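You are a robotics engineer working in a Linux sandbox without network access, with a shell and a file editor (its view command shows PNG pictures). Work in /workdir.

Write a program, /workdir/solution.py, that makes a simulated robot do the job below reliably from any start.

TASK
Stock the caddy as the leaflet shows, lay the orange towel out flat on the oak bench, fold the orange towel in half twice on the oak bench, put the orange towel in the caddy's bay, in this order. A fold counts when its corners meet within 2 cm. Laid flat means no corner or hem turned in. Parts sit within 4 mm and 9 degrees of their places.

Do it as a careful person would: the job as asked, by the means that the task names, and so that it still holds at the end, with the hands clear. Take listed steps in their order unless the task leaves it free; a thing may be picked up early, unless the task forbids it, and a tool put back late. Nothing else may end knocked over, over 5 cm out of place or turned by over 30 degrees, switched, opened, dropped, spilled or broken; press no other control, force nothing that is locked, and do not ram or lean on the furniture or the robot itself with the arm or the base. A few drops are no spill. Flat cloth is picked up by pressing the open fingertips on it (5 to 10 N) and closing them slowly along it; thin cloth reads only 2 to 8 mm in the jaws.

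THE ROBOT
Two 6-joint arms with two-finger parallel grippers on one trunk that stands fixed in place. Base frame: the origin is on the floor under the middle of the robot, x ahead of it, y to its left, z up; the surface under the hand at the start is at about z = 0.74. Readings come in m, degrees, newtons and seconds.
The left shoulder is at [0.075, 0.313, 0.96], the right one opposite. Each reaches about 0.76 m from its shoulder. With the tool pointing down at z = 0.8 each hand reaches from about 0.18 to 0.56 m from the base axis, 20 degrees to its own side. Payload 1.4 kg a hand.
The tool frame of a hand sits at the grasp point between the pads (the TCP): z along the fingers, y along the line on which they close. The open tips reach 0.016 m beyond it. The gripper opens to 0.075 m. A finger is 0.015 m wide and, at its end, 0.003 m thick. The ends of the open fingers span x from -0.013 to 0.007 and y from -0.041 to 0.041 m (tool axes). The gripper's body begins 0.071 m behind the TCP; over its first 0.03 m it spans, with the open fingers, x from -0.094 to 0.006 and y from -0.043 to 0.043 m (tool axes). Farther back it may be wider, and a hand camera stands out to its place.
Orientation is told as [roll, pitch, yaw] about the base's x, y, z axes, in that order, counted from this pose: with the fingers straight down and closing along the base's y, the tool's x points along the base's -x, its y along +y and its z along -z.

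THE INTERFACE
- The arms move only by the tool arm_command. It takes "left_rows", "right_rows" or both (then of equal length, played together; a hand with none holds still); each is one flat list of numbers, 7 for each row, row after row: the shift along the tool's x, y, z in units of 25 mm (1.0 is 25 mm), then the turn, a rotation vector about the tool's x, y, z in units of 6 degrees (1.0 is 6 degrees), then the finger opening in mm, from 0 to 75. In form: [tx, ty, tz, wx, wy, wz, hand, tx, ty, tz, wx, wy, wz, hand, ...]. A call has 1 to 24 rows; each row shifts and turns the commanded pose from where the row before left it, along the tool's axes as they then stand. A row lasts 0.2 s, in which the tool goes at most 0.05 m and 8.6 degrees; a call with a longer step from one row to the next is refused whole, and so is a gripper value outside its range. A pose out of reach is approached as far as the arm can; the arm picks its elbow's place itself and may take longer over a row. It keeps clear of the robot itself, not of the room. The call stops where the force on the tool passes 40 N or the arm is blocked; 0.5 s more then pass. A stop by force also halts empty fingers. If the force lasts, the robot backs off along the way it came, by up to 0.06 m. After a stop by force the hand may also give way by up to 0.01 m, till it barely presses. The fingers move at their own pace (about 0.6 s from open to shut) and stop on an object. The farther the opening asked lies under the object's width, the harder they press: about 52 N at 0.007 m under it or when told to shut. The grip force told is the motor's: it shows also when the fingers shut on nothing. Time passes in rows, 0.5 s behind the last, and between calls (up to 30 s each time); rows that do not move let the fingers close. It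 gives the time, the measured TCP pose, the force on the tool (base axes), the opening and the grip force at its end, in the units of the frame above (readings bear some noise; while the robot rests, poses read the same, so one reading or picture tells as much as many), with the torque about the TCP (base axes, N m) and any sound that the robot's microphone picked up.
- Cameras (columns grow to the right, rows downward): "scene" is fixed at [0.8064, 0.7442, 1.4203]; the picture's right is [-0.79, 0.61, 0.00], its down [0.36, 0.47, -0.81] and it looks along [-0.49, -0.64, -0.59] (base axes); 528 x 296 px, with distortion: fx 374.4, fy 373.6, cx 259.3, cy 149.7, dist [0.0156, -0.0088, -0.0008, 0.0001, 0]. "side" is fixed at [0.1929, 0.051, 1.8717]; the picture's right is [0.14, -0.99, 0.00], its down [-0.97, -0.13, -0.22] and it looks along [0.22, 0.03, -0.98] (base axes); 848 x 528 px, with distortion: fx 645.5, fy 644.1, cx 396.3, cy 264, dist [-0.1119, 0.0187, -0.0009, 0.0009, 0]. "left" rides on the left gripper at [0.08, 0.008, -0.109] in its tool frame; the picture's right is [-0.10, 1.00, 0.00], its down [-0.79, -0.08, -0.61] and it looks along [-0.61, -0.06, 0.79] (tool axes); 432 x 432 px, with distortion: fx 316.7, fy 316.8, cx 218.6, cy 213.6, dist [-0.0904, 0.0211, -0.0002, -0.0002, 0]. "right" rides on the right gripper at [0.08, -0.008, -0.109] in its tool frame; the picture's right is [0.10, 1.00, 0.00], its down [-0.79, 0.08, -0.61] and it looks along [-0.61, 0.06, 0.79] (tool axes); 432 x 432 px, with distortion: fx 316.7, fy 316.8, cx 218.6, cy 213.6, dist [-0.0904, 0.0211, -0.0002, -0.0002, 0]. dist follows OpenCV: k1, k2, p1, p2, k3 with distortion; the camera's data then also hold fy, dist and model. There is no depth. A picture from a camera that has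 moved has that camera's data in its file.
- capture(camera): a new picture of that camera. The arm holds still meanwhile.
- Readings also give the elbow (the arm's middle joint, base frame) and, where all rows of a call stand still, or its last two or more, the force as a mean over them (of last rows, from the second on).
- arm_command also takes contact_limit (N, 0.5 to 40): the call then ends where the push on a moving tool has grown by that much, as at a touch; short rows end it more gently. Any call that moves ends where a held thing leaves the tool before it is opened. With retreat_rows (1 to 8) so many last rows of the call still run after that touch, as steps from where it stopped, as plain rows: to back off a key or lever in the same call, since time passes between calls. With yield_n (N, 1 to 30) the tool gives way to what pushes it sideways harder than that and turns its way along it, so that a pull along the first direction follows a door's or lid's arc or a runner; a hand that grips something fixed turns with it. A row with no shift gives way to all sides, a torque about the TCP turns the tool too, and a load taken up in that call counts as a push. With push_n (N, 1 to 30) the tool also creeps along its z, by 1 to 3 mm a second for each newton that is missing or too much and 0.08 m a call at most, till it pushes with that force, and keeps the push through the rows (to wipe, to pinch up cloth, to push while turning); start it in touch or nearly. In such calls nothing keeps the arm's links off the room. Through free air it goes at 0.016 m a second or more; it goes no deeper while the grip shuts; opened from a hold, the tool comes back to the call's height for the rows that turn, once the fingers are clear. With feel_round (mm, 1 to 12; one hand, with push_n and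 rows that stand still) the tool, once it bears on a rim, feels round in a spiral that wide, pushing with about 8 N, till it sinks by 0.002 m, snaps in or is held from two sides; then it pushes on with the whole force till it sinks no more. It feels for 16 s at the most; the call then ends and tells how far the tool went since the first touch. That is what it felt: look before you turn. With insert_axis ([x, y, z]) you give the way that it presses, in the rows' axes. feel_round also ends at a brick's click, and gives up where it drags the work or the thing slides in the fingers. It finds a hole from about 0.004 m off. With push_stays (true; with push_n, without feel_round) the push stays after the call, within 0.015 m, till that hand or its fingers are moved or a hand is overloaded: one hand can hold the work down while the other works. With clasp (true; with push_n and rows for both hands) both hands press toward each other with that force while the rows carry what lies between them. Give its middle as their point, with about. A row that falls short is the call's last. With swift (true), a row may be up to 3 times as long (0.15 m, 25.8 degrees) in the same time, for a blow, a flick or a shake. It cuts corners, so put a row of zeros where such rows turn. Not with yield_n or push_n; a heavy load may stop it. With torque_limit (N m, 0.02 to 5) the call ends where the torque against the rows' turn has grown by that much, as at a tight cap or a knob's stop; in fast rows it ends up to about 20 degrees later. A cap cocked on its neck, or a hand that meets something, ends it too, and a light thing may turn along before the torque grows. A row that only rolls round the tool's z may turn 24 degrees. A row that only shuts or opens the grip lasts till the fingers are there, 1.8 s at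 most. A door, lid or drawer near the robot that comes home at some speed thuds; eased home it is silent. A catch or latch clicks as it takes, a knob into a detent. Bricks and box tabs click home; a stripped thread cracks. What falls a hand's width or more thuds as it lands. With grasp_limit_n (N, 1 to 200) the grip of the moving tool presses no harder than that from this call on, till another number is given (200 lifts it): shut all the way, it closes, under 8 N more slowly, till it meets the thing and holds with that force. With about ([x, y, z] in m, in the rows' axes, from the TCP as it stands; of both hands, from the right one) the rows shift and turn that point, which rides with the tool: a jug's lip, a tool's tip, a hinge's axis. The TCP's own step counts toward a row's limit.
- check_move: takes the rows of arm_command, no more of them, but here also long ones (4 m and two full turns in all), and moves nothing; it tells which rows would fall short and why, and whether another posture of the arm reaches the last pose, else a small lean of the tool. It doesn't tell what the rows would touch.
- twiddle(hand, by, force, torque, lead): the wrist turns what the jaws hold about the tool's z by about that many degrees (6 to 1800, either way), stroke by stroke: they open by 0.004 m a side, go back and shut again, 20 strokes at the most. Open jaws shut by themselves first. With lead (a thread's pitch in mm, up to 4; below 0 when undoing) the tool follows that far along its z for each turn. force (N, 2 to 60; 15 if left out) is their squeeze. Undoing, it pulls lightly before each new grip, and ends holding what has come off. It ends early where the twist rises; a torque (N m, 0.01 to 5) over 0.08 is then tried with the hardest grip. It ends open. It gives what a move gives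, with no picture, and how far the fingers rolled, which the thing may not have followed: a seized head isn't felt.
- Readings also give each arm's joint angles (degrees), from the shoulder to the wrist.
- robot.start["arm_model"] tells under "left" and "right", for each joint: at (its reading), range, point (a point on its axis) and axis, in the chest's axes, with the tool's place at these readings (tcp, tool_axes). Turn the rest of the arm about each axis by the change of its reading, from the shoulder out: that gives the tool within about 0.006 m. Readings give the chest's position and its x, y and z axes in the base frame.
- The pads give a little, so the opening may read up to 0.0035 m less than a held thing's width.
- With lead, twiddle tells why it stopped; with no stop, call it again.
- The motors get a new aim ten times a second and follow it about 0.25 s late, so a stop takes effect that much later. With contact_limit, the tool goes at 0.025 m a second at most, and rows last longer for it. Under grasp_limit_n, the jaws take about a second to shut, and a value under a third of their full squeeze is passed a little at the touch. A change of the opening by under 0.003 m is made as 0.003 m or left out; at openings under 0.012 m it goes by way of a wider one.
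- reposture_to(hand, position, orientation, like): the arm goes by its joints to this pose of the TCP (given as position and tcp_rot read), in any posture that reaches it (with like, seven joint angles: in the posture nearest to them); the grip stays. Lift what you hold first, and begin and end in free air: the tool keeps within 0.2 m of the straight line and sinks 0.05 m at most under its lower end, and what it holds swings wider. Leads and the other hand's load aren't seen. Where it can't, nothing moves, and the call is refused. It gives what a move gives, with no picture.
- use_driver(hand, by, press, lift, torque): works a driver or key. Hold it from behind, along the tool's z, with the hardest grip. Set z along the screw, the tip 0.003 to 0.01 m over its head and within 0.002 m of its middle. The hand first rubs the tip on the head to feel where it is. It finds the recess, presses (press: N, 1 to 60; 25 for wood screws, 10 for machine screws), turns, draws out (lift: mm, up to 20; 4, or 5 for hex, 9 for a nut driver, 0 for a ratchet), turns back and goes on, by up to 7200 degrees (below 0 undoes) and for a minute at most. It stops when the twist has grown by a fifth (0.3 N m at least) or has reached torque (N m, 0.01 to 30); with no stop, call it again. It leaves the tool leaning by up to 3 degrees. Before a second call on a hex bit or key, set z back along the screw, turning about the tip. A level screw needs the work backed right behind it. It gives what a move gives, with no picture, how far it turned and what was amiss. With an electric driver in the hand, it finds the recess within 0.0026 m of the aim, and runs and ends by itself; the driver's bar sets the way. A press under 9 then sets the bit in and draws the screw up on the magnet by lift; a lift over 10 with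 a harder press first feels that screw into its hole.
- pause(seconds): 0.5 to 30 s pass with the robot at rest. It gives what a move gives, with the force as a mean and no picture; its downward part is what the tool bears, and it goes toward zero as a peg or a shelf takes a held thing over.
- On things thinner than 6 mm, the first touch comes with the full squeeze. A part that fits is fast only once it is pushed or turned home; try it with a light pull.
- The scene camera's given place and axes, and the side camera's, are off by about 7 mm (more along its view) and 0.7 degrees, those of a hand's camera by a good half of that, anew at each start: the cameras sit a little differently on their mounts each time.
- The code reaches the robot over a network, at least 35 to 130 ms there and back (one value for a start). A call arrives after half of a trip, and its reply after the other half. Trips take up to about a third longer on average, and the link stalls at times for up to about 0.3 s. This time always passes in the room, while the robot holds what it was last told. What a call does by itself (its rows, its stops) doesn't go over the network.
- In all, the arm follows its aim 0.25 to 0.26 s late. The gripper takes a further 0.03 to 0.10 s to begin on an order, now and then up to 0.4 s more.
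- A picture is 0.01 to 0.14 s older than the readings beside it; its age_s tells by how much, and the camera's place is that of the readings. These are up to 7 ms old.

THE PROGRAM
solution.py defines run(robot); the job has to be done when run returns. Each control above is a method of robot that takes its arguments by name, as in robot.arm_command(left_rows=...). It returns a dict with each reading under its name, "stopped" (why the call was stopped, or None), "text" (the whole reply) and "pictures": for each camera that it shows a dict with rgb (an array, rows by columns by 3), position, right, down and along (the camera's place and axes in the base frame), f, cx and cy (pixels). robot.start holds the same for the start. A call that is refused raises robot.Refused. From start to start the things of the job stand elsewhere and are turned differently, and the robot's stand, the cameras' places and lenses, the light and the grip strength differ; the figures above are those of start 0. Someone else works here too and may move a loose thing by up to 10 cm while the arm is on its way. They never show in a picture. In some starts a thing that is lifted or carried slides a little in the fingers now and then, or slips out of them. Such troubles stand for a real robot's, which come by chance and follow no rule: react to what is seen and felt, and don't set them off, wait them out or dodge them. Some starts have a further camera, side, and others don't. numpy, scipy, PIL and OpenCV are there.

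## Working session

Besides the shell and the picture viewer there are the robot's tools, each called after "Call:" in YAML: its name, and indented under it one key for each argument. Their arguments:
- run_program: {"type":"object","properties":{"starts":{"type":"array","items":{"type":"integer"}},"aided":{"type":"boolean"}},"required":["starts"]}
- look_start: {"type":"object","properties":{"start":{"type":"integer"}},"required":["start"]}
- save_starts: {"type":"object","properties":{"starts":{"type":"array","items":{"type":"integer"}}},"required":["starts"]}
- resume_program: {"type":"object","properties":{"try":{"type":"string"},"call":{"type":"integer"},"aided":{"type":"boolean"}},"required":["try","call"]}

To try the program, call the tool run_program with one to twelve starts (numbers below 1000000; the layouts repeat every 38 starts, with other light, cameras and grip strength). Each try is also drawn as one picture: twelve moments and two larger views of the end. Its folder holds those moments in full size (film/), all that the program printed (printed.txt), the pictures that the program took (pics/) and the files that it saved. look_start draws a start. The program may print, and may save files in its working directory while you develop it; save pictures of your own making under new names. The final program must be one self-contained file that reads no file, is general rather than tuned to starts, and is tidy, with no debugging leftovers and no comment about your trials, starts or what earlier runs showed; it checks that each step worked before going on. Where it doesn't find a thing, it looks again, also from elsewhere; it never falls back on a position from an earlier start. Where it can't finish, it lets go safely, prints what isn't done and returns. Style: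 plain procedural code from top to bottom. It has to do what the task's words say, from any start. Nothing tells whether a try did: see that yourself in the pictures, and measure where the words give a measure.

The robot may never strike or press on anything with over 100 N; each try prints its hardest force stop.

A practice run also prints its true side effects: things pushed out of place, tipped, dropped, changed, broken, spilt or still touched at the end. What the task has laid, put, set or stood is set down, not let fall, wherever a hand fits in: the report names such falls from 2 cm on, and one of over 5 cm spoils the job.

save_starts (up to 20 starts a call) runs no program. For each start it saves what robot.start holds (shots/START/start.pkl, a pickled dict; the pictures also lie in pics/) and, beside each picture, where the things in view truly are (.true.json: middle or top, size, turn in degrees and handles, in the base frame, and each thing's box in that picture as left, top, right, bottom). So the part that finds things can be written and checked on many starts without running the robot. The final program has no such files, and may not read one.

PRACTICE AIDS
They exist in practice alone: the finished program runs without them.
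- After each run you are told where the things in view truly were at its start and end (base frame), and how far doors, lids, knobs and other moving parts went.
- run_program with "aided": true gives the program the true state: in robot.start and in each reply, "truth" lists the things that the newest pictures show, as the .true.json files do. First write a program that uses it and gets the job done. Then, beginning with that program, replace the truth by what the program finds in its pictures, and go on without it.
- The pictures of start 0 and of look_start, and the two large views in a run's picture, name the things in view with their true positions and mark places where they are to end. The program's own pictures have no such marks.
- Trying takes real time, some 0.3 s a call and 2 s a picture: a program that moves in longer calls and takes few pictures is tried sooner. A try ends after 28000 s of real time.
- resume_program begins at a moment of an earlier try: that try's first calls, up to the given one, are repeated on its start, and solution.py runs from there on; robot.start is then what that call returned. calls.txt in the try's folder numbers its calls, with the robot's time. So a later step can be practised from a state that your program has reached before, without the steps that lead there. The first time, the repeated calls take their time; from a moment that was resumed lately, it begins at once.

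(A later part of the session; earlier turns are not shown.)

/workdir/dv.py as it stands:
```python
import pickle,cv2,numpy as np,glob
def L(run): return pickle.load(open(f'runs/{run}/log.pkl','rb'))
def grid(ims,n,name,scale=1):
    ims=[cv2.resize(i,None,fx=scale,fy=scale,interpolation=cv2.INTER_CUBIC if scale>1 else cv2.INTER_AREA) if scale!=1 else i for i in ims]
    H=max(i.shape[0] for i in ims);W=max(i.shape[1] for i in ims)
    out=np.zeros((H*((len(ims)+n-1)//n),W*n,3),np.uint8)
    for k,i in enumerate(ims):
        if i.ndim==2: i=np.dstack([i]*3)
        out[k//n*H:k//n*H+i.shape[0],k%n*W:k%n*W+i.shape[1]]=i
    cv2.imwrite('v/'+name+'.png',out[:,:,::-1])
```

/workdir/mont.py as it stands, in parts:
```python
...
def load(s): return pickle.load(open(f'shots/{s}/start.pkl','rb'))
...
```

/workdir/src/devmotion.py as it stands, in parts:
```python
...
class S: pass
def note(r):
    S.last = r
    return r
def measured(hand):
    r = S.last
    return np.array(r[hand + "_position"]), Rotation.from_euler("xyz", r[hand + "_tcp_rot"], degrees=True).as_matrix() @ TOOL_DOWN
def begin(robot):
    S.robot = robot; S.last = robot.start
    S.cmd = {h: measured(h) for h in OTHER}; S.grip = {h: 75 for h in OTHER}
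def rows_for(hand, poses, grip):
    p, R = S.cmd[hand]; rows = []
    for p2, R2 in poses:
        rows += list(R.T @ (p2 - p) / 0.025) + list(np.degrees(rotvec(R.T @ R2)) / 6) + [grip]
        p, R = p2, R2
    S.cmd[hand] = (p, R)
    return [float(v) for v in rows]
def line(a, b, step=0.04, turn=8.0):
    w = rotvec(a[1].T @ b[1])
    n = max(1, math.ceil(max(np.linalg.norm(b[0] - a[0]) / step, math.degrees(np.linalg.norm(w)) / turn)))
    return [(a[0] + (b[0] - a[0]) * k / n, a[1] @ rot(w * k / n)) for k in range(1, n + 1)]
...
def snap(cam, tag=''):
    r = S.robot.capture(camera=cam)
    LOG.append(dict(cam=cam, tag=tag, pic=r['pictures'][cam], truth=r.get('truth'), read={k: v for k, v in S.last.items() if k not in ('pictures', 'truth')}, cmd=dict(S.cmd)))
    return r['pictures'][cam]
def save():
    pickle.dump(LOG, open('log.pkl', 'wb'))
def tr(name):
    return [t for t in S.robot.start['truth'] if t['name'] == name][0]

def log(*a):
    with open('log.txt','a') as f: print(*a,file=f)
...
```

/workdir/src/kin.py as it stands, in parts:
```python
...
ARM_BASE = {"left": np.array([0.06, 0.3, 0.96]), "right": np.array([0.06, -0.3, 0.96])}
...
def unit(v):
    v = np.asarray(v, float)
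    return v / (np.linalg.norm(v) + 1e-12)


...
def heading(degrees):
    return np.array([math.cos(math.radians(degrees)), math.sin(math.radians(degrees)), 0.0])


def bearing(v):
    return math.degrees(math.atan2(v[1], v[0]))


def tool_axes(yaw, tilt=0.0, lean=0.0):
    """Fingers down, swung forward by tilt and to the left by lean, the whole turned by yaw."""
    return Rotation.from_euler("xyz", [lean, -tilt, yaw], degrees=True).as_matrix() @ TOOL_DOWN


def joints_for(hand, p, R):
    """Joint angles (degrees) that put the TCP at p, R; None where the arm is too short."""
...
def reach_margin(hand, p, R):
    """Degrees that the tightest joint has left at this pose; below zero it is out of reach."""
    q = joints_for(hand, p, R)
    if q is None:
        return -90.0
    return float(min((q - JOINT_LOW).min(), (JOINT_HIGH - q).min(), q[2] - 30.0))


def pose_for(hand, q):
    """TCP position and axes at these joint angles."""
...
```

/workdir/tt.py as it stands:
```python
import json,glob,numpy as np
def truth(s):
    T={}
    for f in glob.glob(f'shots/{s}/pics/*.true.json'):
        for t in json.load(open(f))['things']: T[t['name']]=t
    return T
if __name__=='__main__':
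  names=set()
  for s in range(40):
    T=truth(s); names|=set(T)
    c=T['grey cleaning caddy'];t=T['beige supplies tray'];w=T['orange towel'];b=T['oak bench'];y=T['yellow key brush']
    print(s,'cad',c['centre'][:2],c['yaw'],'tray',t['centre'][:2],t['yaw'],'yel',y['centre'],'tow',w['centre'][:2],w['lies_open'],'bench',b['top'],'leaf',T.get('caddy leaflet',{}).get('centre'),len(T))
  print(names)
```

View /workdir/v/a.png

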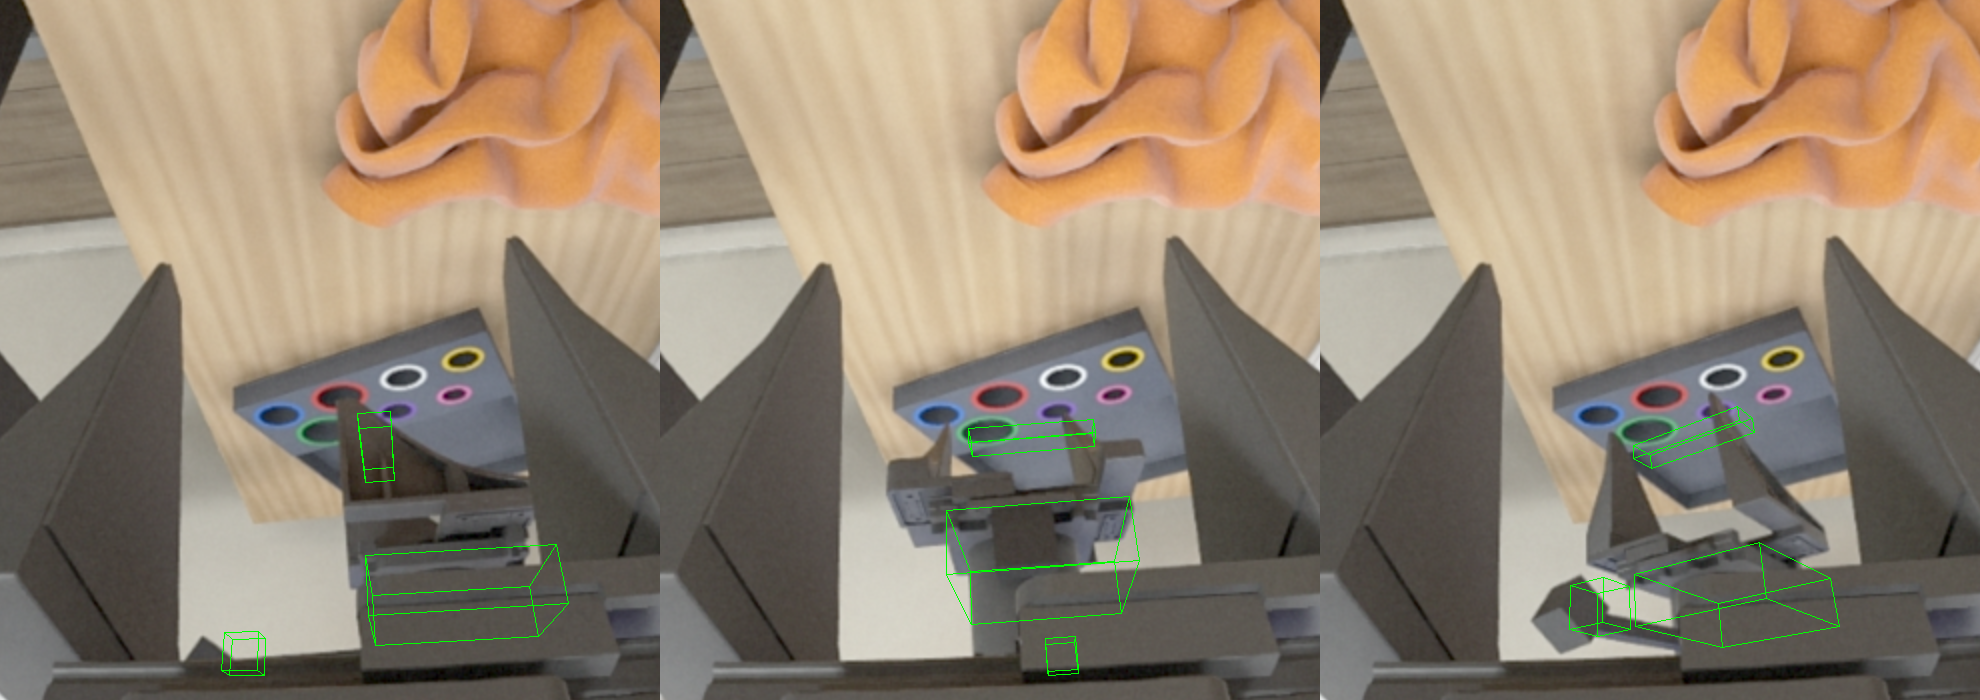

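```bash
cd /workdir
cat > exp.py <<'E'
def aim(h, target, yaw, tilt, dist, lean=0):
    R=tool_axes(yaw,tilt,lean); s=1 if h=='left' else -1
    return np.array(target)-dist*(R@unit([-0.42,-0.04*s,0.9]))-R@[0.08,0.008*s,-0.109],R
def jgo(h,p,R,grip=None):
    if grip is not None: S.grip[h]=grip
    a=joints_for(h,*S.cmd[h]); b=joints_for(h,np.array(p),R)
    n=max(1,int(max(abs(b-a).max()/5.5,np.linalg.norm(S.cmd[h][0]-p)/0.035))+1)
    P=[]
    for k in range(1,n+1):
        P+=line(P[-1] if P else S.cmd[h],pose_for(h,a+(b-a)*k/n))
    for i in range(0,len(P),24):
        r=note(S.robot.arm_command(**{h+'_rows':rows_for(h,P[i:i+24],S.grip[h])}))
    log(h,np.round((measured(h)[0]-S.cmd[h][0])*1000,1),[l for l in r['text'].split('\n') if 'short' in l])
def look(h,target,dyaw,tilt,dist,tag):
    az=bearing(np.array(target)-ARM_BASE[h])
    best=None
    for dt in (0,5,10,15,20,25,30,35):
      for lean in (0,-10,10,-20,20):
        for dd in (0,.03,.06,.1,.15):
            p,R=aim(h,target,az+dyaw,tilt+dt,dist+dd,lean)
            c=p+R@[0.09,0,-0.12]
            if reach_margin(h,p,R)>0 and min(p[2],c[2])>(0.92 if h=='left' else 0.83) and c[0]>0.19 and p[1]>-0.5 and p[0]<0.58:
                cost=dt+abs(lean)*.7+dd*200
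                if best is None or cost<best[0]: best=(cost,p,R)
    if best is None: log('none',h,tag,dyaw); return
    jgo(h,*best[1:]); snap(h,tag)
def run(robot):
    begin(robot)
    jgo('right',[0.27,-0.32,0.98],tool_axes(0,0)); snap('right','survey')
    jgo('left',[0.27,0.30,0.98],tool_axes(0,0)); snap('left','survey')
    jgo('left',[0.44,0.27,0.98],tool_axes(0,10)); snap('left','survey')
    jgo('right',[0.44,-0.3,0.98],tool_axes(0,10)); snap('right','survey')
    t=np.array(tr('beige supplies tray')['centre']); t[2]=0.78
    for dy,ti,d in ((-70,0,.33),(70,0,.33),(0,25,.36),(0,0,.3)): look('left',t,dy,ti,d,'tray')
    t=np.array(tr('yellow key brush')['centre']); look('left',t,0,30,.28,'yellow')
    c = np.array(tr('grey cleaning caddy')['centre']); yaw = tr('grey cleaning caddy')['yaw']
    hh = c + 0.105*heading(yaw+90); hh[2]=0.768
    for dy,ti,d in ((-70,0,.25),(70,0,.25),(0,30,.28),(0,0,.24)): look('right',hh,dy,ti,d,'caddy')
    t=np.array(tr('orange towel')['centre'])
    look('right',t,80,-20,.42,'towel')
    jgo('right',[0.25,-0.42,0.98],tool_axes(-20,0),0); snap('right','closed')
    look('left',t,-80,-20,.42,'towel')
    jgo('left',[0.36,0.05,0.93],tool_axes(bearing(hh-[0.36,0.05,0]),10)); snap('left','caddy')
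    jgo('left',[0.3,0.2,0.98],tool_axes(0,0),0); snap('left','closed')
    jgo('left',[0.25,0.45,0.98],tool_axes(30,0),36); snap('left','half')
    snap('scene','clear');snap('side','clear')
    save()
E
cat src/kin.py src/devmotion.py exp.py > solution.py
```

```text
(no output)
```

Call:
run_program:
  starts: [1,2,3,4,6,8,9,12,18,27,35,37]
  aided: true

```text
start 1: the program ran to its end; ended at 69 s after 42 calls; force stops 0; side effects: none; picture: runs/007_start1/film.png
truly, at the start (base frame, m): grey cleaning caddy middle [0.46, -0.345, 0.754], turned -93.0 degrees; blue screen spray middle [0.426, 0.383, 0.808], turned -83.0 degrees; red air blower middle [0.351, 0.372, 0.808], turned -83.0 degrees; white swab tube middle [0.37, 0.302, 0.787], turned -83.0 degrees; yellow key brush middle [0.633, 0.315, 0.794], turned 119.0 degrees; green gel tub middle [0.257, 0.36, 0.772], turned -83.0 degrees; purple lube bottle middle [0.243, 0.286, 0.786], turned -83.0 degrees; pink keycap puller middle [0.305, 0.294, 0.798], turned -83.0 degrees; orange towel middle [0.35, 0.088, 0.758], its own corners [[0.304, 0.114, 0.743], [0.292, -0.018, 0.748], [0.483, 0.074, 0.743], [0.372, 0.226, 0.744]], 38% lying open; oak bench top [0.557, 0.03, 0.74], turned -90.0 degrees; caddy's bay top [0.401, -0.342, 0.746], turned -93.0 degrees; beige supplies tray middle [0.336, 0.336, 0.746], turned -83.0 degrees; caddy leaflet middle [0.679, 0.039, 0.873], turned -85.0 degrees
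truly, at the end (base frame, m): grey cleaning caddy middle [0.46, -0.345, 0.754], turned -93.0 degrees; blue screen spray middle [0.426, 0.383, 0.808], turned -83.0 degrees; red air blower middle [0.351, 0.372, 0.808], turned -83.0 degrees; white swab tube middle [0.37, 0.302, 0.787], turned -83.0 degrees; yellow key brush middle [0.633, 0.315, 0.794], turned 119.0 degrees; green gel tub middle [0.257, 0.36, 0.772], turned -83.0 degrees; purple lube bottle middle [0.243, 0.286, 0.786], turned -83.0 degrees; pink keycap puller middle [0.305, 0.294, 0.798], turned -83.0 degrees; orange towel middle [0.35, 0.088, 0.758], its own corners [[0.304, 0.114, 0.743], [0.292, -0.018, 0.748], [0.483, 0.074, 0.743], [0.372, 0.226, 0.744]], 38% lying open; oak bench top [0.557, 0.03, 0.74], turned -90.0 degrees; caddy's bay top [0.401, -0.342, 0.746], turned -93.0 degrees; light tiles lead middle [0.392, -0.637, 1.012]; beige supplies tray middle [0.336, 0.336, 0.746], turned -83.0 degrees; light tiles plug middle [0.45, -0.623, 1.0], turned -180.0 degrees

start 2: the program ran to its end; ended at 71 s after 42 calls; force stops 0; side effects: none; picture: runs/007_start2/film.png
truly, at the start (base frame, m): grey cleaning caddy middle [0.507, -0.415, 0.754], turned -79.0 degrees; blue screen spray middle [0.488, 0.375, 0.808], turned -86.0 degrees; red air blower middle [0.413, 0.368, 0.808], turned -86.0 degrees; white swab tube middle [0.428, 0.297, 0.787], turned -86.0 degrees; yellow key brush middle [0.512, 0.277, 0.798], turned 142.0 degrees; green gel tub middle [0.318, 0.361, 0.772], turned -86.0 degrees; purple lube bottle middle [0.301, 0.287, 0.786], turned -86.0 degrees; pink keycap puller middle [0.363, 0.292, 0.798], turned -86.0 degrees; orange towel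 middle [0.391, 0.036, 0.758], its own corners [[0.355, 0.076, 0.743], [0.303, -0.049, 0.748], [0.511, -0.017, 0.743], [0.448, 0.17, 0.744]], 39% lying open; oak bench top [0.607, -0.02, 0.74], turned -90.0 degrees; caddy's bay top [0.45, -0.426, 0.746], turned -79.0 degrees; beige supplies tray middle [0.396, 0.332, 0.746], turned -86.0 degrees
truly, at the end (base frame, m): grey cleaning caddy middle [0.507, -0.415, 0.754], turned -79.0 degrees; blue screen spray middle [0.488, 0.375, 0.808], turned -86.0 degrees; red air blower middle [0.413, 0.368, 0.808], turned -86.0 degrees; white swab tube middle [0.428, 0.297, 0.787], turned -86.0 degrees; yellow key brush middle [0.512, 0.277, 0.798], turned 142.0 degrees; green gel tub middle [0.318, 0.361, 0.772], turned -86.0 degrees; purple lube bottle middle [0.301, 0.287, 0.786], turned -86.0 degrees; pink keycap puller middle [0.363, 0.292, 0.798], turned -86.0 degrees; orange towel middle [0.391, 0.036, 0.758], its own corners [[0.355, 0.076, 0.743], [0.303, -0.049, 0.748], [0.511, -0.017, 0.743], [0.448, 0.17, 0.744]], 39% lying open; oak bench top [0.607, -0.02, 0.74], turned -90.0 degrees; caddy's bay top [0.45, -0.426, 0.746], turned -79.0 degrees; beige supplies tray middle [0.396, 0.332, 0.746], turned -86.0 degrees; light tiles lead middle [0.442, -0.687, 1.012]; light tiles plug middle [0.5, -0.673, 1.0], turned -180.0 degrees

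start 3: the program ran to its end; ended at 67 s after 40 calls; force stops 0; side effects: none; picture: runs/007_start3/film.png
truly, at the start (base frame, m): grey cleaning caddy middle [0.332, -0.326, 0.754], turned -171.0 degrees; blue screen spray middle [0.415, 0.324, 0.808], turned -86.0 degrees; red air blower middle [0.34, 0.317, 0.808], turned -86.0 degrees; white swab tube middle [0.355, 0.246, 0.787], turned -86.0 degrees; yellow key brush middle [0.51, 0.3, 0.794], turned 16.0 degrees; green gel tub middle [0.245, 0.309, 0.772], turned -86.0 degrees; purple lube bottle middle [0.228, 0.236, 0.786], turned -86.0 degrees; pink keycap puller middle [0.29, 0.241, 0.798], turned -86.0 degrees; orange towel middle [0.414, 0.062, 0.758], its own corners [[0.378, 0.101, 0.743], [0.303, 0.001, 0.75], [0.549, 0.0, 0.743], [0.5, 0.19, 0.744]], 38% lying open; oak bench top [0.557, -0.02, 0.74], turned -90.0 degrees; caddy's bay top [0.323, -0.268, 0.746], turned -171.0 degrees; beige supplies tray middle [0.323, 0.281, 0.746], turned -86.0 degrees; caddy leaflet middle [0.704, -0.046, 0.873], turned -83.0 degrees
truly, at the end (base frame, m): grey cleaning caddy middle [0.332, -0.326, 0.754], turned -171.0 degrees; blue screen spray middle [0.415, 0.324, 0.808], turned -86.0 degrees; red air blower middle [0.34, 0.317, 0.808], turned -86.0 degrees; white swab tube middle [0.355, 0.246, 0.787], turned -86.0 degrees; yellow key brush middle [0.51, 0.3, 0.794], turned 16.0 degrees; green gel tub middle [0.245, 0.309, 0.772], turned -86.0 degrees; purple lube bottle middle [0.228, 0.236, 0.786], turned -86.0 degrees; pink keycap puller middle [0.29, 0.241, 0.798], turned -86.0 degrees; orange towel middle [0.414, 0.062, 0.758], its own corners [[0.378, 0.101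, 0.743], [0.303, 0.001, 0.75], [0.549, 0.0, 0.743], [0.5, 0.19, 0.744]], 38% lying open; oak bench top [0.557, -0.02, 0.74], turned -90.0 degrees; caddy's bay top [0.323, -0.268, 0.746], turned -171.0 degrees; beige supplies tray middle [0.323, 0.281, 0.746], turned -86.0 degrees; light tiles lead middle [0.392, -0.687, 1.012]; light tiles plug middle [0.45, -0.673, 1.0], turned -180.0 degrees

start 4: the program ran to its end; ended at 72 s after 44 calls; force stops 0; side effects: none; picture: runs/007_start4/film.png
truly, at the start (base frame, m): grey cleaning caddy middle [0.535, -0.339, 0.754], turned -27.0 degrees; blue screen spray middle [0.577, 0.373, 0.808], turned -88.0 degrees; red air blower middle [0.502, 0.369, 0.808], turned -88.0 degrees; white swab tube middle [0.515, 0.297, 0.787], turned -88.0 degrees; yellow key brush middle [0.763, 0.344, 0.794], turned -41.0 degrees; green gel tub middle [0.407, 0.365, 0.772], turned -88.0 degrees; purple lube bottle middle [0.387, 0.292, 0.786], turned -88.0 degrees; pink keycap puller middle [0.45, 0.295, 0.798], turned -88.0 degrees; orange towel middle [0.505, 0.096, 0.757], its own corners [[0.467, 0.139, 0.743], [0.412, 0.014, 0.747], [0.612, 0.052, 0.743], [0.584, 0.235, 0.745]], 42% lying open; oak bench top [0.707, 0.03, 0.74], turned -90.0 degrees; caddy's bay top [0.508, -0.391, 0.746], turned -27.0 degrees; beige supplies tray middle [0.483, 0.334, 0.746], turned -88.0 degrees
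truly, at the end (base frame, m): grey cleaning caddy middle [0.535, -0.339, 0.754], turned -27.0 degrees; blue screen spray middle [0.577, 0.373, 0.808], turned -88.0 degrees; red air blower middle [0.502, 0.369, 0.808], turned -88.0 degrees; white swab tube middle [0.515, 0.297, 0.787], turned -88.0 degrees; yellow key brush middle [0.763, 0.344, 0.794], turned -41.0 degrees; green gel tub middle [0.407, 0.365, 0.772], turned -88.0 degrees; purple lube bottle middle [0.387, 0.292, 0.786], turned -88.0 degrees; pink keycap puller middle [0.45, 0.295, 0.798], turned -88.0 degrees; orange towel middle [0.505, 0.096, 0.757], its own corners [[0.467, 0.139, 0.743], [0.412, 0.014, 0.747], [0.612, 0.052, 0.743], [0.584, 0.235, 0.745]], 42% lying open; oak bench top [0.707, 0.03, 0.74], turned -90.0 degrees; caddy's bay top [0.508, -0.391, 0.746], turned -27.0 degrees; beige supplies tray middle [0.483, 0.334, 0.746], turned -88.0 degrees; light tiles lead middle [0.542, -0.637, 1.012]; light tiles plug middle [0.6, -0.623, 1.0], turned -180.0 degrees

start 6: the program ran to its end; ended at 67 s after 40 calls; force stops 0; side effects: none; picture: runs/007_start6/film.png
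truly, at the start (base frame, m): grey cleaning caddy middle [0.451, -0.374, 0.754], turned 66.0 degrees; blue screen spray middle [0.461, 0.409, 0.808], turned -93.0 degrees; red air blower middle [0.386, 0.411, 0.808], turned -93.0 degrees; white swab tube middle [0.392, 0.339, 0.787], turned -93.0 degrees; yellow key brush middle [0.494, 0.276, 0.794], turned 173.0 degrees; green gel tub middle [0.291, 0.416, 0.772], turned -93.0 degrees; purple lube bottle middle [0.264, 0.346, 0.786], turned -93.0 degrees; pink keycap puller middle [0.327, 0.342, 0.798], turned -93.0 degrees; orange towel middle [0.414, 0.112, 0.758], its own corners [[0.378, 0.151, 0.743], [0.303, 0.051, 0.75], [0.549, 0.05, 0.743], [0.5, 0.24, 0.744]], 38% lying open; oak bench top [0.557, 0.03, 0.74], turned -90.0 degrees; caddy's bay top [0.505, -0.398, 0.746], turned 66.0 degrees; beige supplies tray middle [0.364, 0.378, 0.746], turned -93.0 degrees
truly, at the end (base frame, m): grey cleaning caddy middle [0.451, -0.374, 0.754], turned 66.0 degrees; blue screen spray middle [0.461, 0.409, 0.808], turned -93.0 degrees; red air blower middle [0.386, 0.411, 0.808], turned -93.0 degrees; white swab tube middle [0.392, 0.339, 0.787], turned -93.0 degrees; yellow key brush middle [0.494, 0.276, 0.794], turned 173.0 degrees; green gel tub middle [0.291, 0.416, 0.772], turned -93.0 degrees; purple lube bottle middle [0.264, 0.346, 0.786], turned -93.0 degrees; pink keycap puller middle [0.327, 0.342, 0.798], turned -93.0 degrees; orange towel middle [0.414, 0.112, 0.758], its own corners [[0.378, 0.151, 0.743], [0.303, 0.051, 0.75], [0.549, 0.05, 0.743], [0.5, 0.24, 0.744]], 38% lying open; oak bench top [0.557, 0.03, 0.74], turned -90.0 degrees; caddy's bay top [0.505, -0.398, 0.746], turned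 66.0 degrees; light tiles lead middle [0.392, -0.637, 1.012]; beige supplies tray middle [0.364, 0.378, 0.746], turned -93.0 degrees; light tiles plug middle [0.45, -0.623, 1.0], turned -180.0 degrees

start 8: the program ran to its end; ended at 73 s after 42 calls; force stops 0; side effects: none; picture: runs/007_start8/film.png
truly, at the start (base frame, m): grey cleaning caddy middle [0.414, -0.446, 0.754], turned -95.0 degrees; blue screen spray middle [0.488, 0.322, 0.808], turned -93.0 degrees; red air blower middle [0.413, 0.324, 0.808], turned -93.0 degrees; white swab tube middle [0.419, 0.252, 0.787], turned -93.0 degrees; yellow key brush middle [0.492, 0.251, 0.798], turned -108.0 degrees; green gel tub middle [0.318, 0.329, 0.772], turned -93.0 degrees; purple lube bottle middle [0.291, 0.258, 0.786], turned -93.0 degrees; pink keycap puller middle [0.354, 0.255, 0.798], turned -93.0 degrees; orange towel middle [0.341, 0.014, 0.757], its own corners [[0.293, 0.04, 0.743], [0.279, -0.092, 0.753], [0.469, -0.011, 0.743], [0.359, 0.17, 0.744]], 41% lying open; oak bench top [0.557, -0.07, 0.74], turned -90.0 degrees; caddy's bay top [0.356, -0.441, 0.746], turned -95.0 degrees; beige supplies tray middle [0.391, 0.291, 0.746], turned -93.0 degrees; caddy leaflet middle [0.741, -0.097, 0.873], turned -102.0 degrees
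truly, at the end (base frame, m): grey cleaning caddy middle [0.414, -0.446, 0.754], turned -95.0 degrees; blue screen spray middle [0.488, 0.322, 0.808], turned -93.0 degrees; red air blower middle [0.413, 0.324, 0.808], turned -93.0 degrees; white swab tube middle [0.419, 0.252, 0.787], turned -93.0 degrees; yellow key brush middle [0.492, 0.251, 0.798], turned -108.0 degrees; green gel tub middle [0.318, 0.329, 0.772], turned -93.0 degrees; purple lube bottle middle [0.291, 0.258, 0.786], turned -93.0 degrees; pink keycap puller middle [0.354, 0.255, 0.798], turned -93.0 degrees; orange towel middle [0.341, 0.014, 0.757], its own corners [[0.293, 0.04, 0.743], [0.279, -0.092, 0.753], [0.469, -0.011, 0.743], [0.359, 0.17, 0.744]], 41% lying open; oak bench top [0.557, -0.07, 0.74], turned -90.0 degrees; caddy's bay top [0.356, -0.441, 0.746], turned -95.0 degrees; beige supplies tray middle [0.391, 0.291, 0.746], turned -93.0 degrees; light tiles lead middle [0.392, -0.737, 1.012]; light tiles plug middle [0.45, -0.723, 1.0], turned -180.0 degrees

start 9: the program ran to its end; ended at 67 s after 44 calls; force stops 0; side effects: none; picture: runs/007_start9/film.png
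truly, at the start (base frame, m): grey cleaning caddy middle [0.554, -0.425, 0.754], turned -1.0 degrees; blue screen spray middle [0.599, 0.278, 0.808], turned -89.0 degrees; red air blower middle [0.524, 0.275, 0.808], turned -89.0 degrees; white swab tube middle [0.535, 0.203, 0.787], turned -89.0 degrees; yellow key brush middle [0.699, 0.154, 0.794], turned 41.0 degrees; green gel tub middle [0.429, 0.272, 0.772], turned -89.0 degrees; purple lube bottle middle [0.407, 0.2, 0.786], turned -89.0 degrees; pink keycap puller middle [0.47, 0.201, 0.798], turned -89.0 degrees; orange towel middle [0.514, -0.069, 0.757], its own corners [[0.481, -0.027, 0.743], [0.419, -0.149, 0.748], [0.634, -0.136, 0.743], [0.588, 0.075, 0.744]], 41% lying open; oak bench top [0.707, -0.12, 0.74], turned -90.0 degrees; caddy's bay top [0.553, -0.483, 0.746], turned -1.0 degrees; beige supplies tray middle [0.505, 0.24, 0.746], turned -89.0 degrees
truly, at the end (base frame, m): grey cleaning caddy middle [0.554, -0.425, 0.754], turned -1.0 degrees; blue screen spray middle [0.599, 0.278, 0.808], turned -89.0 degrees; red air blower middle [0.524, 0.275, 0.808], turned -89.0 degrees; white swab tube middle [0.535, 0.203, 0.787], turned -89.0 degrees; yellow key brush middle [0.699, 0.154, 0.794], turned 41.0 degrees; green gel tub middle [0.429, 0.272, 0.772], turned -89.0 degrees; purple lube bottle middle [0.407, 0.2, 0.786], turned -89.0 degrees; pink keycap puller middle [0.47, 0.201, 0.798], turned -89.0 degrees; orange towel middle [0.514, -0.069, 0.757], its own corners [[0.481, -0.027, 0.743], [0.419, -0.149, 0.748], [0.634, -0.136, 0.743], [0.588, 0.075, 0.744]], 41% lying open; oak bench top [0.707, -0.12, 0.74], turned -90.0 degrees; caddy's bay top [0.553, -0.483, 0.746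], turned -1.0 degrees; beige supplies tray middle [0.505, 0.24, 0.746], turned -89.0 degrees

start 12: the program ran to its end; ended at 73 s after 42 calls; force stops 0; side effects: none; picture: runs/007_start12/film.png
truly, at the start (base frame, m): grey cleaning caddy middle [0.472, -0.315, 0.754], turned -90.0 degrees; blue screen spray middle [0.529, 0.396, 0.808], turned -103.0 degrees; red air blower middle [0.456, 0.411, 0.808], turned -103.0 degrees; white swab tube middle [0.449, 0.339, 0.787], turned -103.0 degrees; yellow key brush middle [0.64, 0.346, 0.794], turned 19.0 degrees; green gel tub middle [0.363, 0.432, 0.772], turned -103.0 degrees; purple lube bottle middle [0.325, 0.367, 0.786], turned -103.0 degrees; pink keycap puller middle [0.386, 0.353, 0.798], turned -103.0 degrees; orange towel middle [0.451, 0.13, 0.756], its own corners [[0.409, 0.166, 0.743], [0.388, 0.025, 0.747], [0.578, 0.088, 0.743], [0.524, 0.277, 0.76]], 44% lying open; oak bench top [0.658, 0.03, 0.74], turned -90.0 degrees; caddy's bay top [0.413, -0.316, 0.746], turned -90.0 degrees; beige supplies tray middle [0.429, 0.382, 0.746], turned -103.0 degrees
truly, at the end (base frame, m): grey cleaning caddy middle [0.472, -0.315, 0.754], turned -90.0 degrees; blue screen spray middle [0.529, 0.396, 0.808], turned -103.0 degrees; red air blower middle [0.456, 0.411, 0.808], turned -103.0 degrees; white swab tube middle [0.449, 0.339, 0.787], turned -103.0 degrees; yellow key brush middle [0.64, 0.346, 0.794], turned 19.0 degrees; green gel tub middle [0.363, 0.432, 0.772], turned -103.0 degrees; purple lube bottle middle [0.325, 0.367, 0.786], turned -103.0 degrees; pink keycap puller middle [0.386, 0.353, 0.798], turned -103.0 degrees; orange towel middle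 [0.451, 0.13, 0.756], its own corners [[0.409, 0.166, 0.743], [0.388, 0.025, 0.747], [0.578, 0.088, 0.743], [0.524, 0.277, 0.76]], 44% lying open; oak bench top [0.658, 0.03, 0.74], turned -90.0 degrees; caddy's bay top [0.413, -0.316, 0.746], turned -90.0 degrees; beige supplies tray middle [0.429, 0.382, 0.746], turned -103.0 degrees; light tiles lead middle [0.492, -0.637, 1.012]; light tiles plug middle [0.55, -0.623, 1.0], turned -180.0 degrees

start 18: the program ran to its end; ended at 70 s after 43 calls; force stops 0; side effects: none; picture: runs/007_start18/film.png
truly, at the start (base frame, m): grey cleaning caddy middle [0.511, -0.36, 0.754], turned 14.0 degrees; blue screen spray middle [0.533, 0.421, 0.808], turned -79.0 degrees; red air blower middle [0.46, 0.404, 0.808], turned -79.0 degrees; white swab tube middle [0.484, 0.335, 0.787], turned -79.0 degrees; yellow key brush middle [0.569, 0.294, 0.794], turned 179.0 degrees; green gel tub middle [0.367, 0.385, 0.772], turned -79.0 degrees; purple lube bottle middle [0.358, 0.31, 0.786], turned -79.0 degrees; pink keycap puller middle [0.42, 0.323, 0.798], turned -79.0 degrees; orange towel middle [0.476, 0.091, 0.755], its own corners [[0.436, 0.134, 0.743], [0.39, 0.0, 0.743], [0.594, 0.056, 0.743], [0.55, 0.248, 0.745]], 46% lying open; oak bench top [0.658, 0.03, 0.74], turned -90.0 degrees; caddy's bay top [0.525, -0.417, 0.746], turned 14.0 degrees; beige supplies tray middle [0.447, 0.367, 0.746], turned -79.0 degrees
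truly, at the end (base frame, m): grey cleaning caddy middle [0.511, -0.36, 0.754], turned 14.0 degrees; blue screen spray middle [0.533, 0.421, 0.808], turned -79.0 degrees; red air blower middle [0.46, 0.404, 0.808], turned -79.0 degrees; white swab tube middle [0.484, 0.335, 0.787], turned -79.0 degrees; yellow key brush middle [0.569, 0.294, 0.794], turned 179.0 degrees; green gel tub middle [0.367, 0.385, 0.772], turned -79.0 degrees; purple lube bottle middle [0.358, 0.31, 0.786], turned -79.0 degrees; pink keycap puller middle [0.42, 0.323, 0.798], turned -79.0 degrees; orange towel middle [0.476, 0.091, 0.755], its own corners [[0.436, 0.134, 0.743], [0.39, 0.0, 0.743], [0.594, 0.056, 0.743], [0.55, 0.248, 0.745]], 46% lying open; oak bench top [0.658, 0.03, 0.74], turned -90.0 degrees; caddy's bay top [0.525, -0.417, 0.746], turned 14.0 degrees; beige supplies tray middle [0.447, 0.367, 0.746], turned -79.0 degrees; light tiles lead middle [0.492, -0.637, 1.012]; light tiles plug middle [0.55, -0.623, 1.0], turned -180.0 degrees

start 27: the program ran to its end; ended at 65 s after 41 calls; force stops 0; side effects: none; picture: runs/007_start27/film.png
truly, at the start (base frame, m): grey cleaning caddy middle [0.451, -0.306, 0.754], turned 90.0 degrees; blue screen spray middle [0.524, 0.3, 0.808], turned -86.0 degrees; red air blower middle [0.45, 0.293, 0.808], turned -86.0 degrees; white swab tube middle [0.464, 0.222, 0.787], turned -86.0 degrees; yellow key brush middle [0.615, 0.18, 0.794], turned 40.0 degrees; green gel tub middle [0.355, 0.287, 0.772], turned -86.0 degrees; purple lube bottle middle [0.337, 0.213, 0.786], turned -86.0 degrees; pink keycap puller middle [0.399, 0.217, 0.798], turned -86.0 degrees; orange towel middle [0.465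, 0.023, 0.758], its own corners [[0.429, 0.066, 0.743], [0.375, -0.063, 0.748], [0.583, -0.029, 0.743], [0.519, 0.167, 0.744]], 40% lying open; oak bench top [0.658, -0.07, 0.74], turned -90.0 degrees; caddy's bay top [0.509, -0.306, 0.746], turned 90.0 degrees; beige supplies tray middle [0.432, 0.258, 0.746], turned -86.0 degrees
truly, at the end (base frame, m): grey cleaning caddy middle [0.451, -0.306, 0.754], turned 90.0 degrees; blue screen spray middle [0.524, 0.3, 0.808], turned -86.0 degrees; red air blower middle [0.45, 0.293, 0.808], turned -86.0 degrees; white swab tube middle [0.464, 0.222, 0.787], turned -86.0 degrees; yellow key brush middle [0.615, 0.18, 0.794], turned 40.0 degrees; green gel tub middle [0.355, 0.287, 0.772], turned -86.0 degrees; purple lube bottle middle [0.337, 0.213, 0.786], turned -86.0 degrees; pink keycap puller middle [0.399, 0.217, 0.798], turned -86.0 degrees; orange towel middle [0.465, 0.023, 0.758], its own corners [[0.429, 0.066, 0.743], [0.375, -0.063, 0.748], [0.583, -0.029, 0.743], [0.519, 0.167, 0.744]], 40% lying open; oak bench top [0.658, -0.07, 0.74], turned -90.0 degrees; caddy's bay top [0.509, -0.306, 0.746], turned 90.0 degrees; beige supplies tray middle [0.432, 0.258, 0.746], turned -86.0 degrees; light tiles lead middle [0.492, -0.737, 1.012]; light tiles plug middle [0.55, -0.723, 1.0], turned -180.0 degrees

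start 35: the program ran to its end; ended at 67 s after 42 calls; force stops 0; side effects: none; picture: runs/007_start35/film.png
truly, at the start (base frame, m): grey cleaning caddy middle [0.455, -0.198, 0.754], turned -4.0 degrees; blue screen spray middle [0.522, 0.362, 0.808], turned -89.0 degrees; red air blower middle [0.448, 0.359, 0.808], turned -89.0 degrees; white swab tube middle [0.458, 0.287, 0.787], turned -89.0 degrees; yellow key brush middle [0.632, 0.306, 0.794], turned -163.0 degrees; green gel tub middle [0.353, 0.358, 0.772], turned -89.0 degrees; purple lube bottle middle [0.33, 0.286, 0.786], turned -89.0 degrees; pink keycap puller middle [0.393, 0.287, 0.798], turned -89.0 degrees; orange towel middle [0.483, 0.093, 0.758], its own corners [[0.45, 0.14, 0.743], [0.387, 0.013, 0.748], [0.599, 0.037, 0.743], [0.561, 0.221, 0.745]], 40% lying open; oak bench top [0.658, 0.03, 0.74], turned -90.0 degrees; caddy's bay top [0.45, -0.256, 0.746], turned -4.0 degrees; beige supplies tray middle [0.428, 0.325, 0.746], turned -89.0 degrees
truly, at the end (base frame, m): grey cleaning caddy middle [0.455, -0.198, 0.754], turned -4.0 degrees; blue screen spray middle [0.522, 0.362, 0.808], turned -89.0 degrees; red air blower middle [0.448, 0.359, 0.808], turned -89.0 degrees; white swab tube middle [0.458, 0.287, 0.787], turned -89.0 degrees; yellow key brush middle [0.632, 0.306, 0.794], turned -163.0 degrees; green gel tub middle [0.353, 0.358, 0.772], turned -89.0 degrees; purple lube bottle middle [0.33, 0.286, 0.786], turned -89.0 degrees; pink keycap puller middle [0.393, 0.287, 0.798], turned -89.0 degrees; orange towel middle [0.483, 0.093, 0.758], its own corners [[0.45, 0.14, 0.743], [0.387, 0.013, 0.748], [0.599, 0.037, 0.743], [0.561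, 0.221, 0.745]], 40% lying open; oak bench top [0.658, 0.03, 0.74], turned -90.0 degrees; caddy's bay top [0.45, -0.256, 0.746], turned -4.0 degrees; light tiles lead middle [0.492, -0.637, 1.012]; beige supplies tray middle [0.428, 0.325, 0.746], turned -89.0 degrees; light tiles plug middle [0.55, -0.623, 1.0], turned -180.0 degrees

start 37: the program ran to its end; ended at 74 s after 45 calls; force stops 0; side effects: none; picture: runs/007_start37/film.png
truly, at the start (base frame, m): grey cleaning caddy middle [0.543, -0.425, 0.754], turned 17.0 degrees; blue screen spray middle [0.581, 0.316, 0.808], turned -91.0 degrees; red air blower middle [0.506, 0.316, 0.808], turned -91.0 degrees; white swab tube middle [0.514, 0.244, 0.787], turned -91.0 degrees; yellow key brush middle [0.668, 0.168, 0.794], turned 67.0 degrees; green gel tub middle [0.411, 0.318, 0.772], turned -91.0 degrees; purple lube bottle middle [0.386, 0.246, 0.786], turned -91.0 degrees; pink keycap puller middle [0.449, 0.245, 0.798], turned -91.0 degrees; orange towel middle [0.517, 0.009, 0.757], its own corners [[0.485, 0.053, 0.743], [0.427, -0.076, 0.743], [0.635, -0.047, 0.743], [0.576, 0.146, 0.743]], 40% lying open; oak bench top [0.707, -0.07, 0.74], turned -90.0 degrees; caddy's bay top [0.56, -0.481, 0.746], turned 17.0 degrees; beige supplies tray middle [0.485, 0.282, 0.746], turned -91.0 degrees
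truly, at the end (base frame, m): grey cleaning caddy middle [0.543, -0.425, 0.754], turned 17.0 degrees; blue screen spray middle [0.581, 0.316, 0.808], turned -91.0 degrees; red air blower middle [0.506, 0.316, 0.808], turned -91.0 degrees; white swab tube middle [0.514, 0.244, 0.787], turned -91.0 degrees; yellow key brush middle [0.668, 0.168, 0.794], turned 67.0 degrees; green gel tub middle [0.411, 0.318, 0.772], turned -91.0 degrees; purple lube bottle middle [0.386, 0.246, 0.786], turned -91.0 degrees; pink keycap puller middle [0.449, 0.245, 0.798], turned -91.0 degrees; orange towel middle [0.517, 0.009, 0.757], its own corners [[0.485, 0.053, 0.743], [0.427, -0.076, 0.743], [0.635, -0.047, 0.743], [0.576, 0.146, 0.743]], 40% lying open; oak bench top [0.707, -0.07, 0.74], turned -90.0 degrees; caddy's bay top [0.56, -0.481, 0.746], turned 17.0 degrees; beige supplies tray middle [0.485, 0.282, 0.746], turned -91.0 degrees; light tiles lead middle [0.542, -0.737, 1.012]
```

```bash
cd /workdir; grep -h -E "none|short" runs/007*/log.txt | cut -c1-200| head; python3 -c "
from dv import *
l=L('007_start2'); grid([e['pic']['rgb'] for e in l if e['cam'] in('left','right')][:20],5,'a',.85)
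"
```

```text
none left tray 0
none left tray 0
none left tray 0
none left tray 0
none left tray 0
none right caddy 0
none left tray 0
none right caddy 0
none left tray 0
none left tray 0
```

View /workdir/v/a.png

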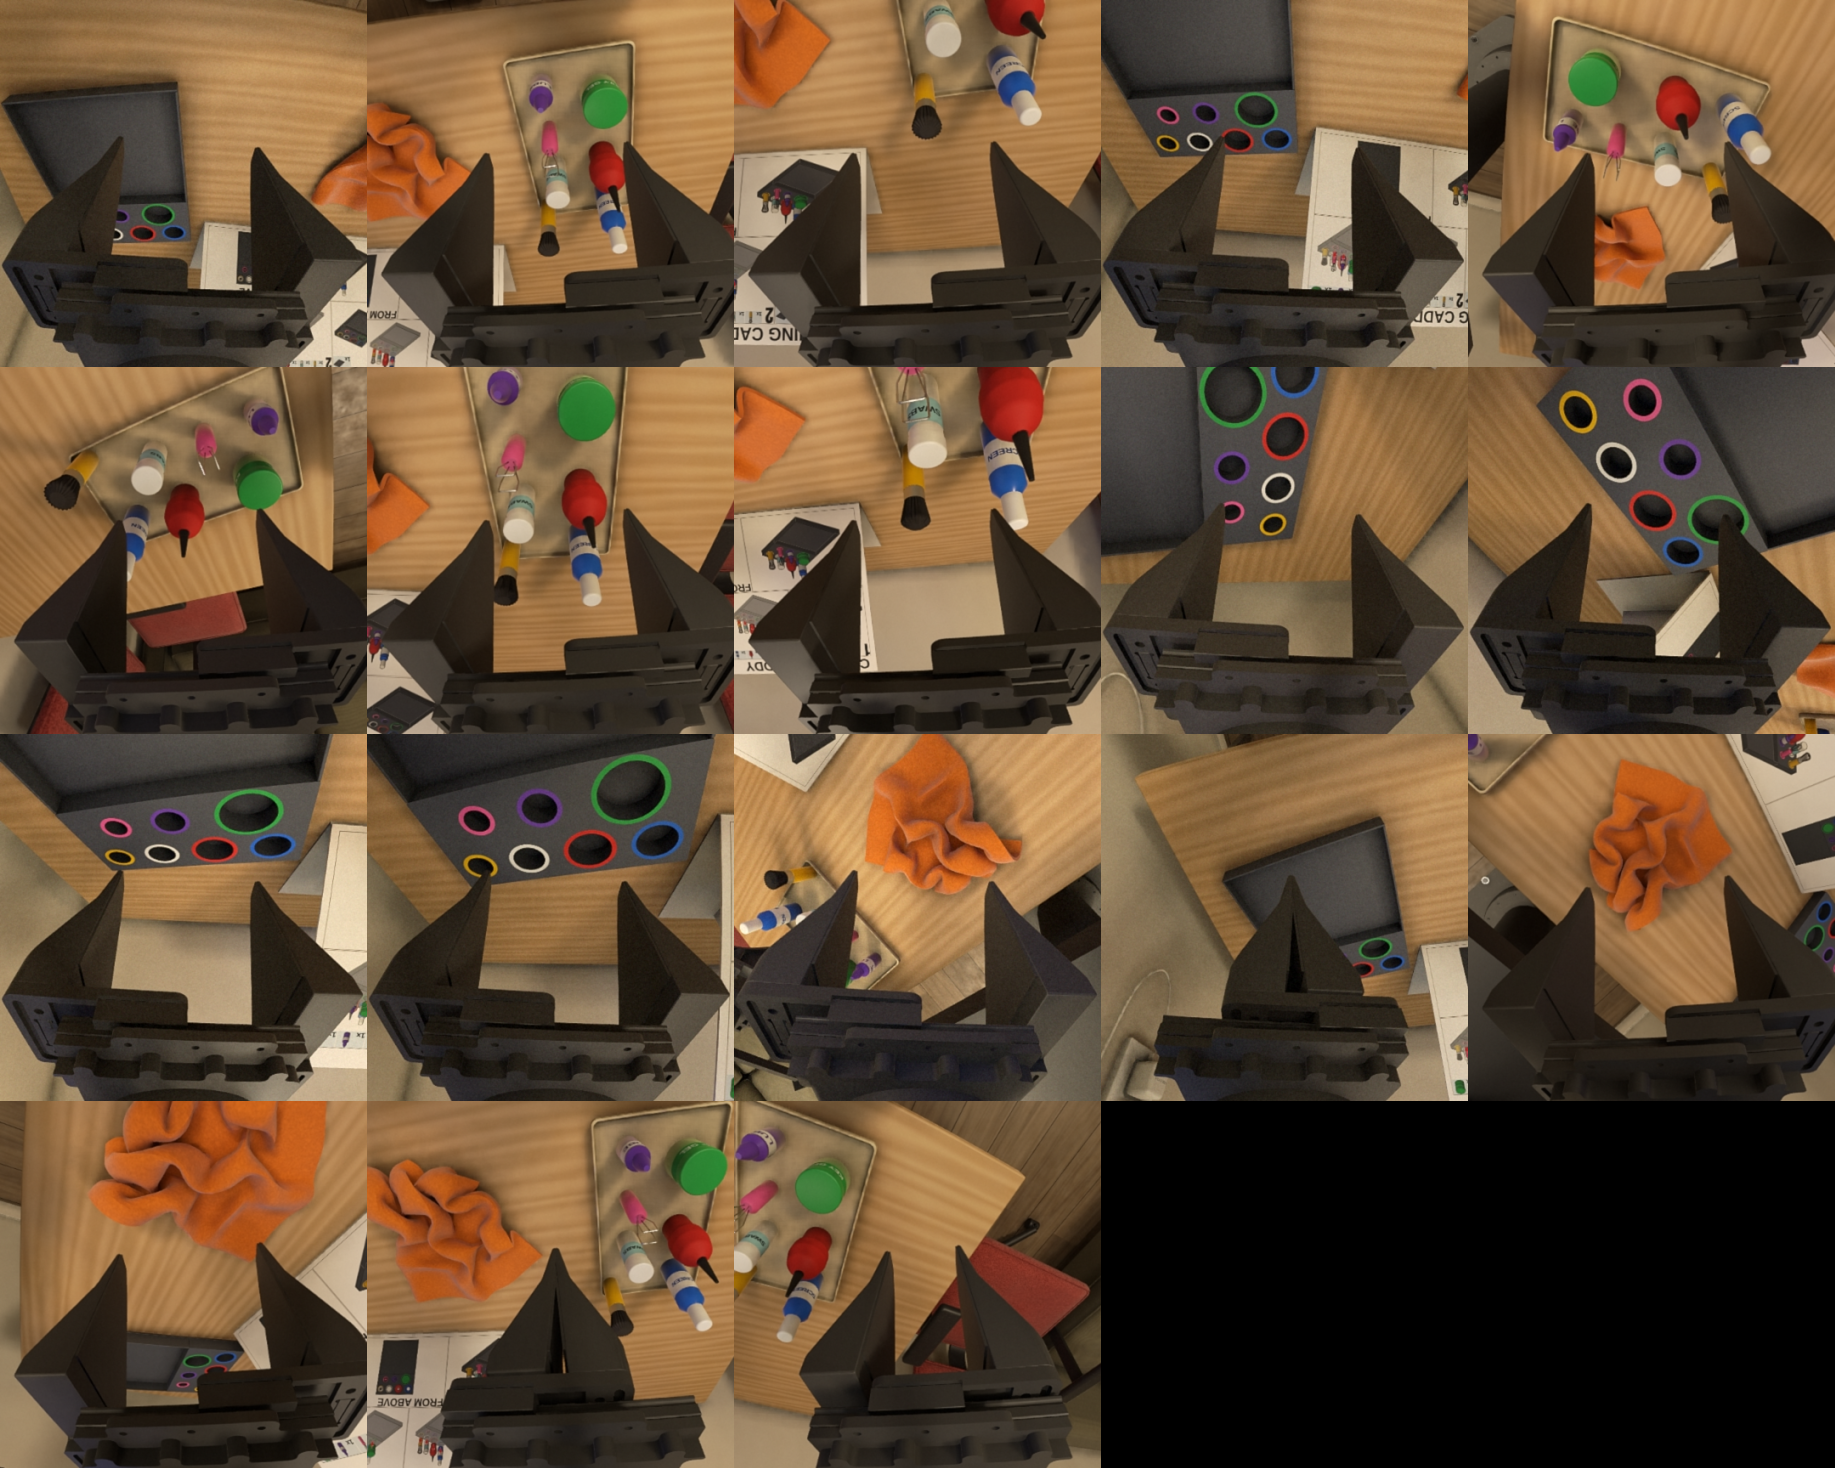

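```bash
cd /workdir
cat > t1.py <<'E'
exec(open('src/kin.py').read());exec(open('src/cam.py').read())
from dv import *
from tt import truth
ims=[]
for s in (1,2,3,4,6,8,9,12,18,27,35,37):
    l=L(f'007_start{s}')
    for h in ('left','right'):
        px=[]
        for e in [e for e in l if e['cam']==h][:2]:
            im=e['pic']['rgb'][:160].reshape(-1,3).astype(float)+1
            ok=(im[:,0]>70)&(im[:,0]<250)&(im[:,0]>1.25*im[:,2])&(im[:,1]>.6*im[:,0])&(im[:,1]<.95*im[:,0])
            px.append(im[ok])
        px=np.vstack(px); print(s,h,len(px),np.round(np.median(px/px[:,:1],0),2),np.median(px[:,0]),e['pic']['f'],end=' | ')
    print()
    ims.append([e for e in l if e['tag']=='tray'][0]['pic']['rgb'][:230])
grid(ims,4,'a',1.1)
E
python3 t1.py
```

```text
1 left 109457 [1.   0.78 0.55] 200.0 316.7 | 1 right 84129 [1.   0.83 0.62] 163.0 316.7 | 
2 left 112981 [1.   0.74 0.46] 168.0 316.7 | 2 right 92968 [1.   0.76 0.48] 171.0 316.7 | 
3 left 111979 [1.   0.81 0.57] 215.0 316.7 | 3 right 64422 [1.   0.78 0.53] 212.0 316.7 | 
4 left 87244 [1.   0.8  0.57] 160.0 316.7 | 4 right 74191 [1.   0.8  0.59] 143.0 316.7 | 
6 left 101835 [1.   0.81 0.59] 167.0 316.7 | 6 right 81437 [1.   0.82 0.6 ] 153.0 316.7 | 
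8 left 117066 [1.   0.85 0.6 ] 191.0 316.7 | 8 right 83296 [1.   0.82 0.58] 201.0 316.7 | 
9 left 102290 [1.   0.79 0.56] 156.0 316.7 | 9 right 67762 [1.   0.79 0.56] 142.0 316.7 | 
12 left 91864 [1.   0.83 0.62] 176.0 316.7 | 12 right 75722 [1.   0.84 0.62] 174.0 316.7 | 
18 left 89589 [1.   0.76 0.51] 153.0 316.7 | 18 right 69656 [1.   0.78 0.55] 140.0 316.7 | 
27 left 106326 [1.   0.78 0.52] 176.0 316.7 | 27 right 73286 [1.   0.78 0.55] 141.0 316.7 | 
35 left 93539 [1.   0.81 0.61] 179.0 316.7 | 35 right 70064 [1.   0.75 0.53] 154.0 316.7 | 
37 left 107919 [1.   0.77 0.52] 153.0 316.7 | 37 right 73078 [1.   0.79 0.56] 140.0 316.7 | 
```

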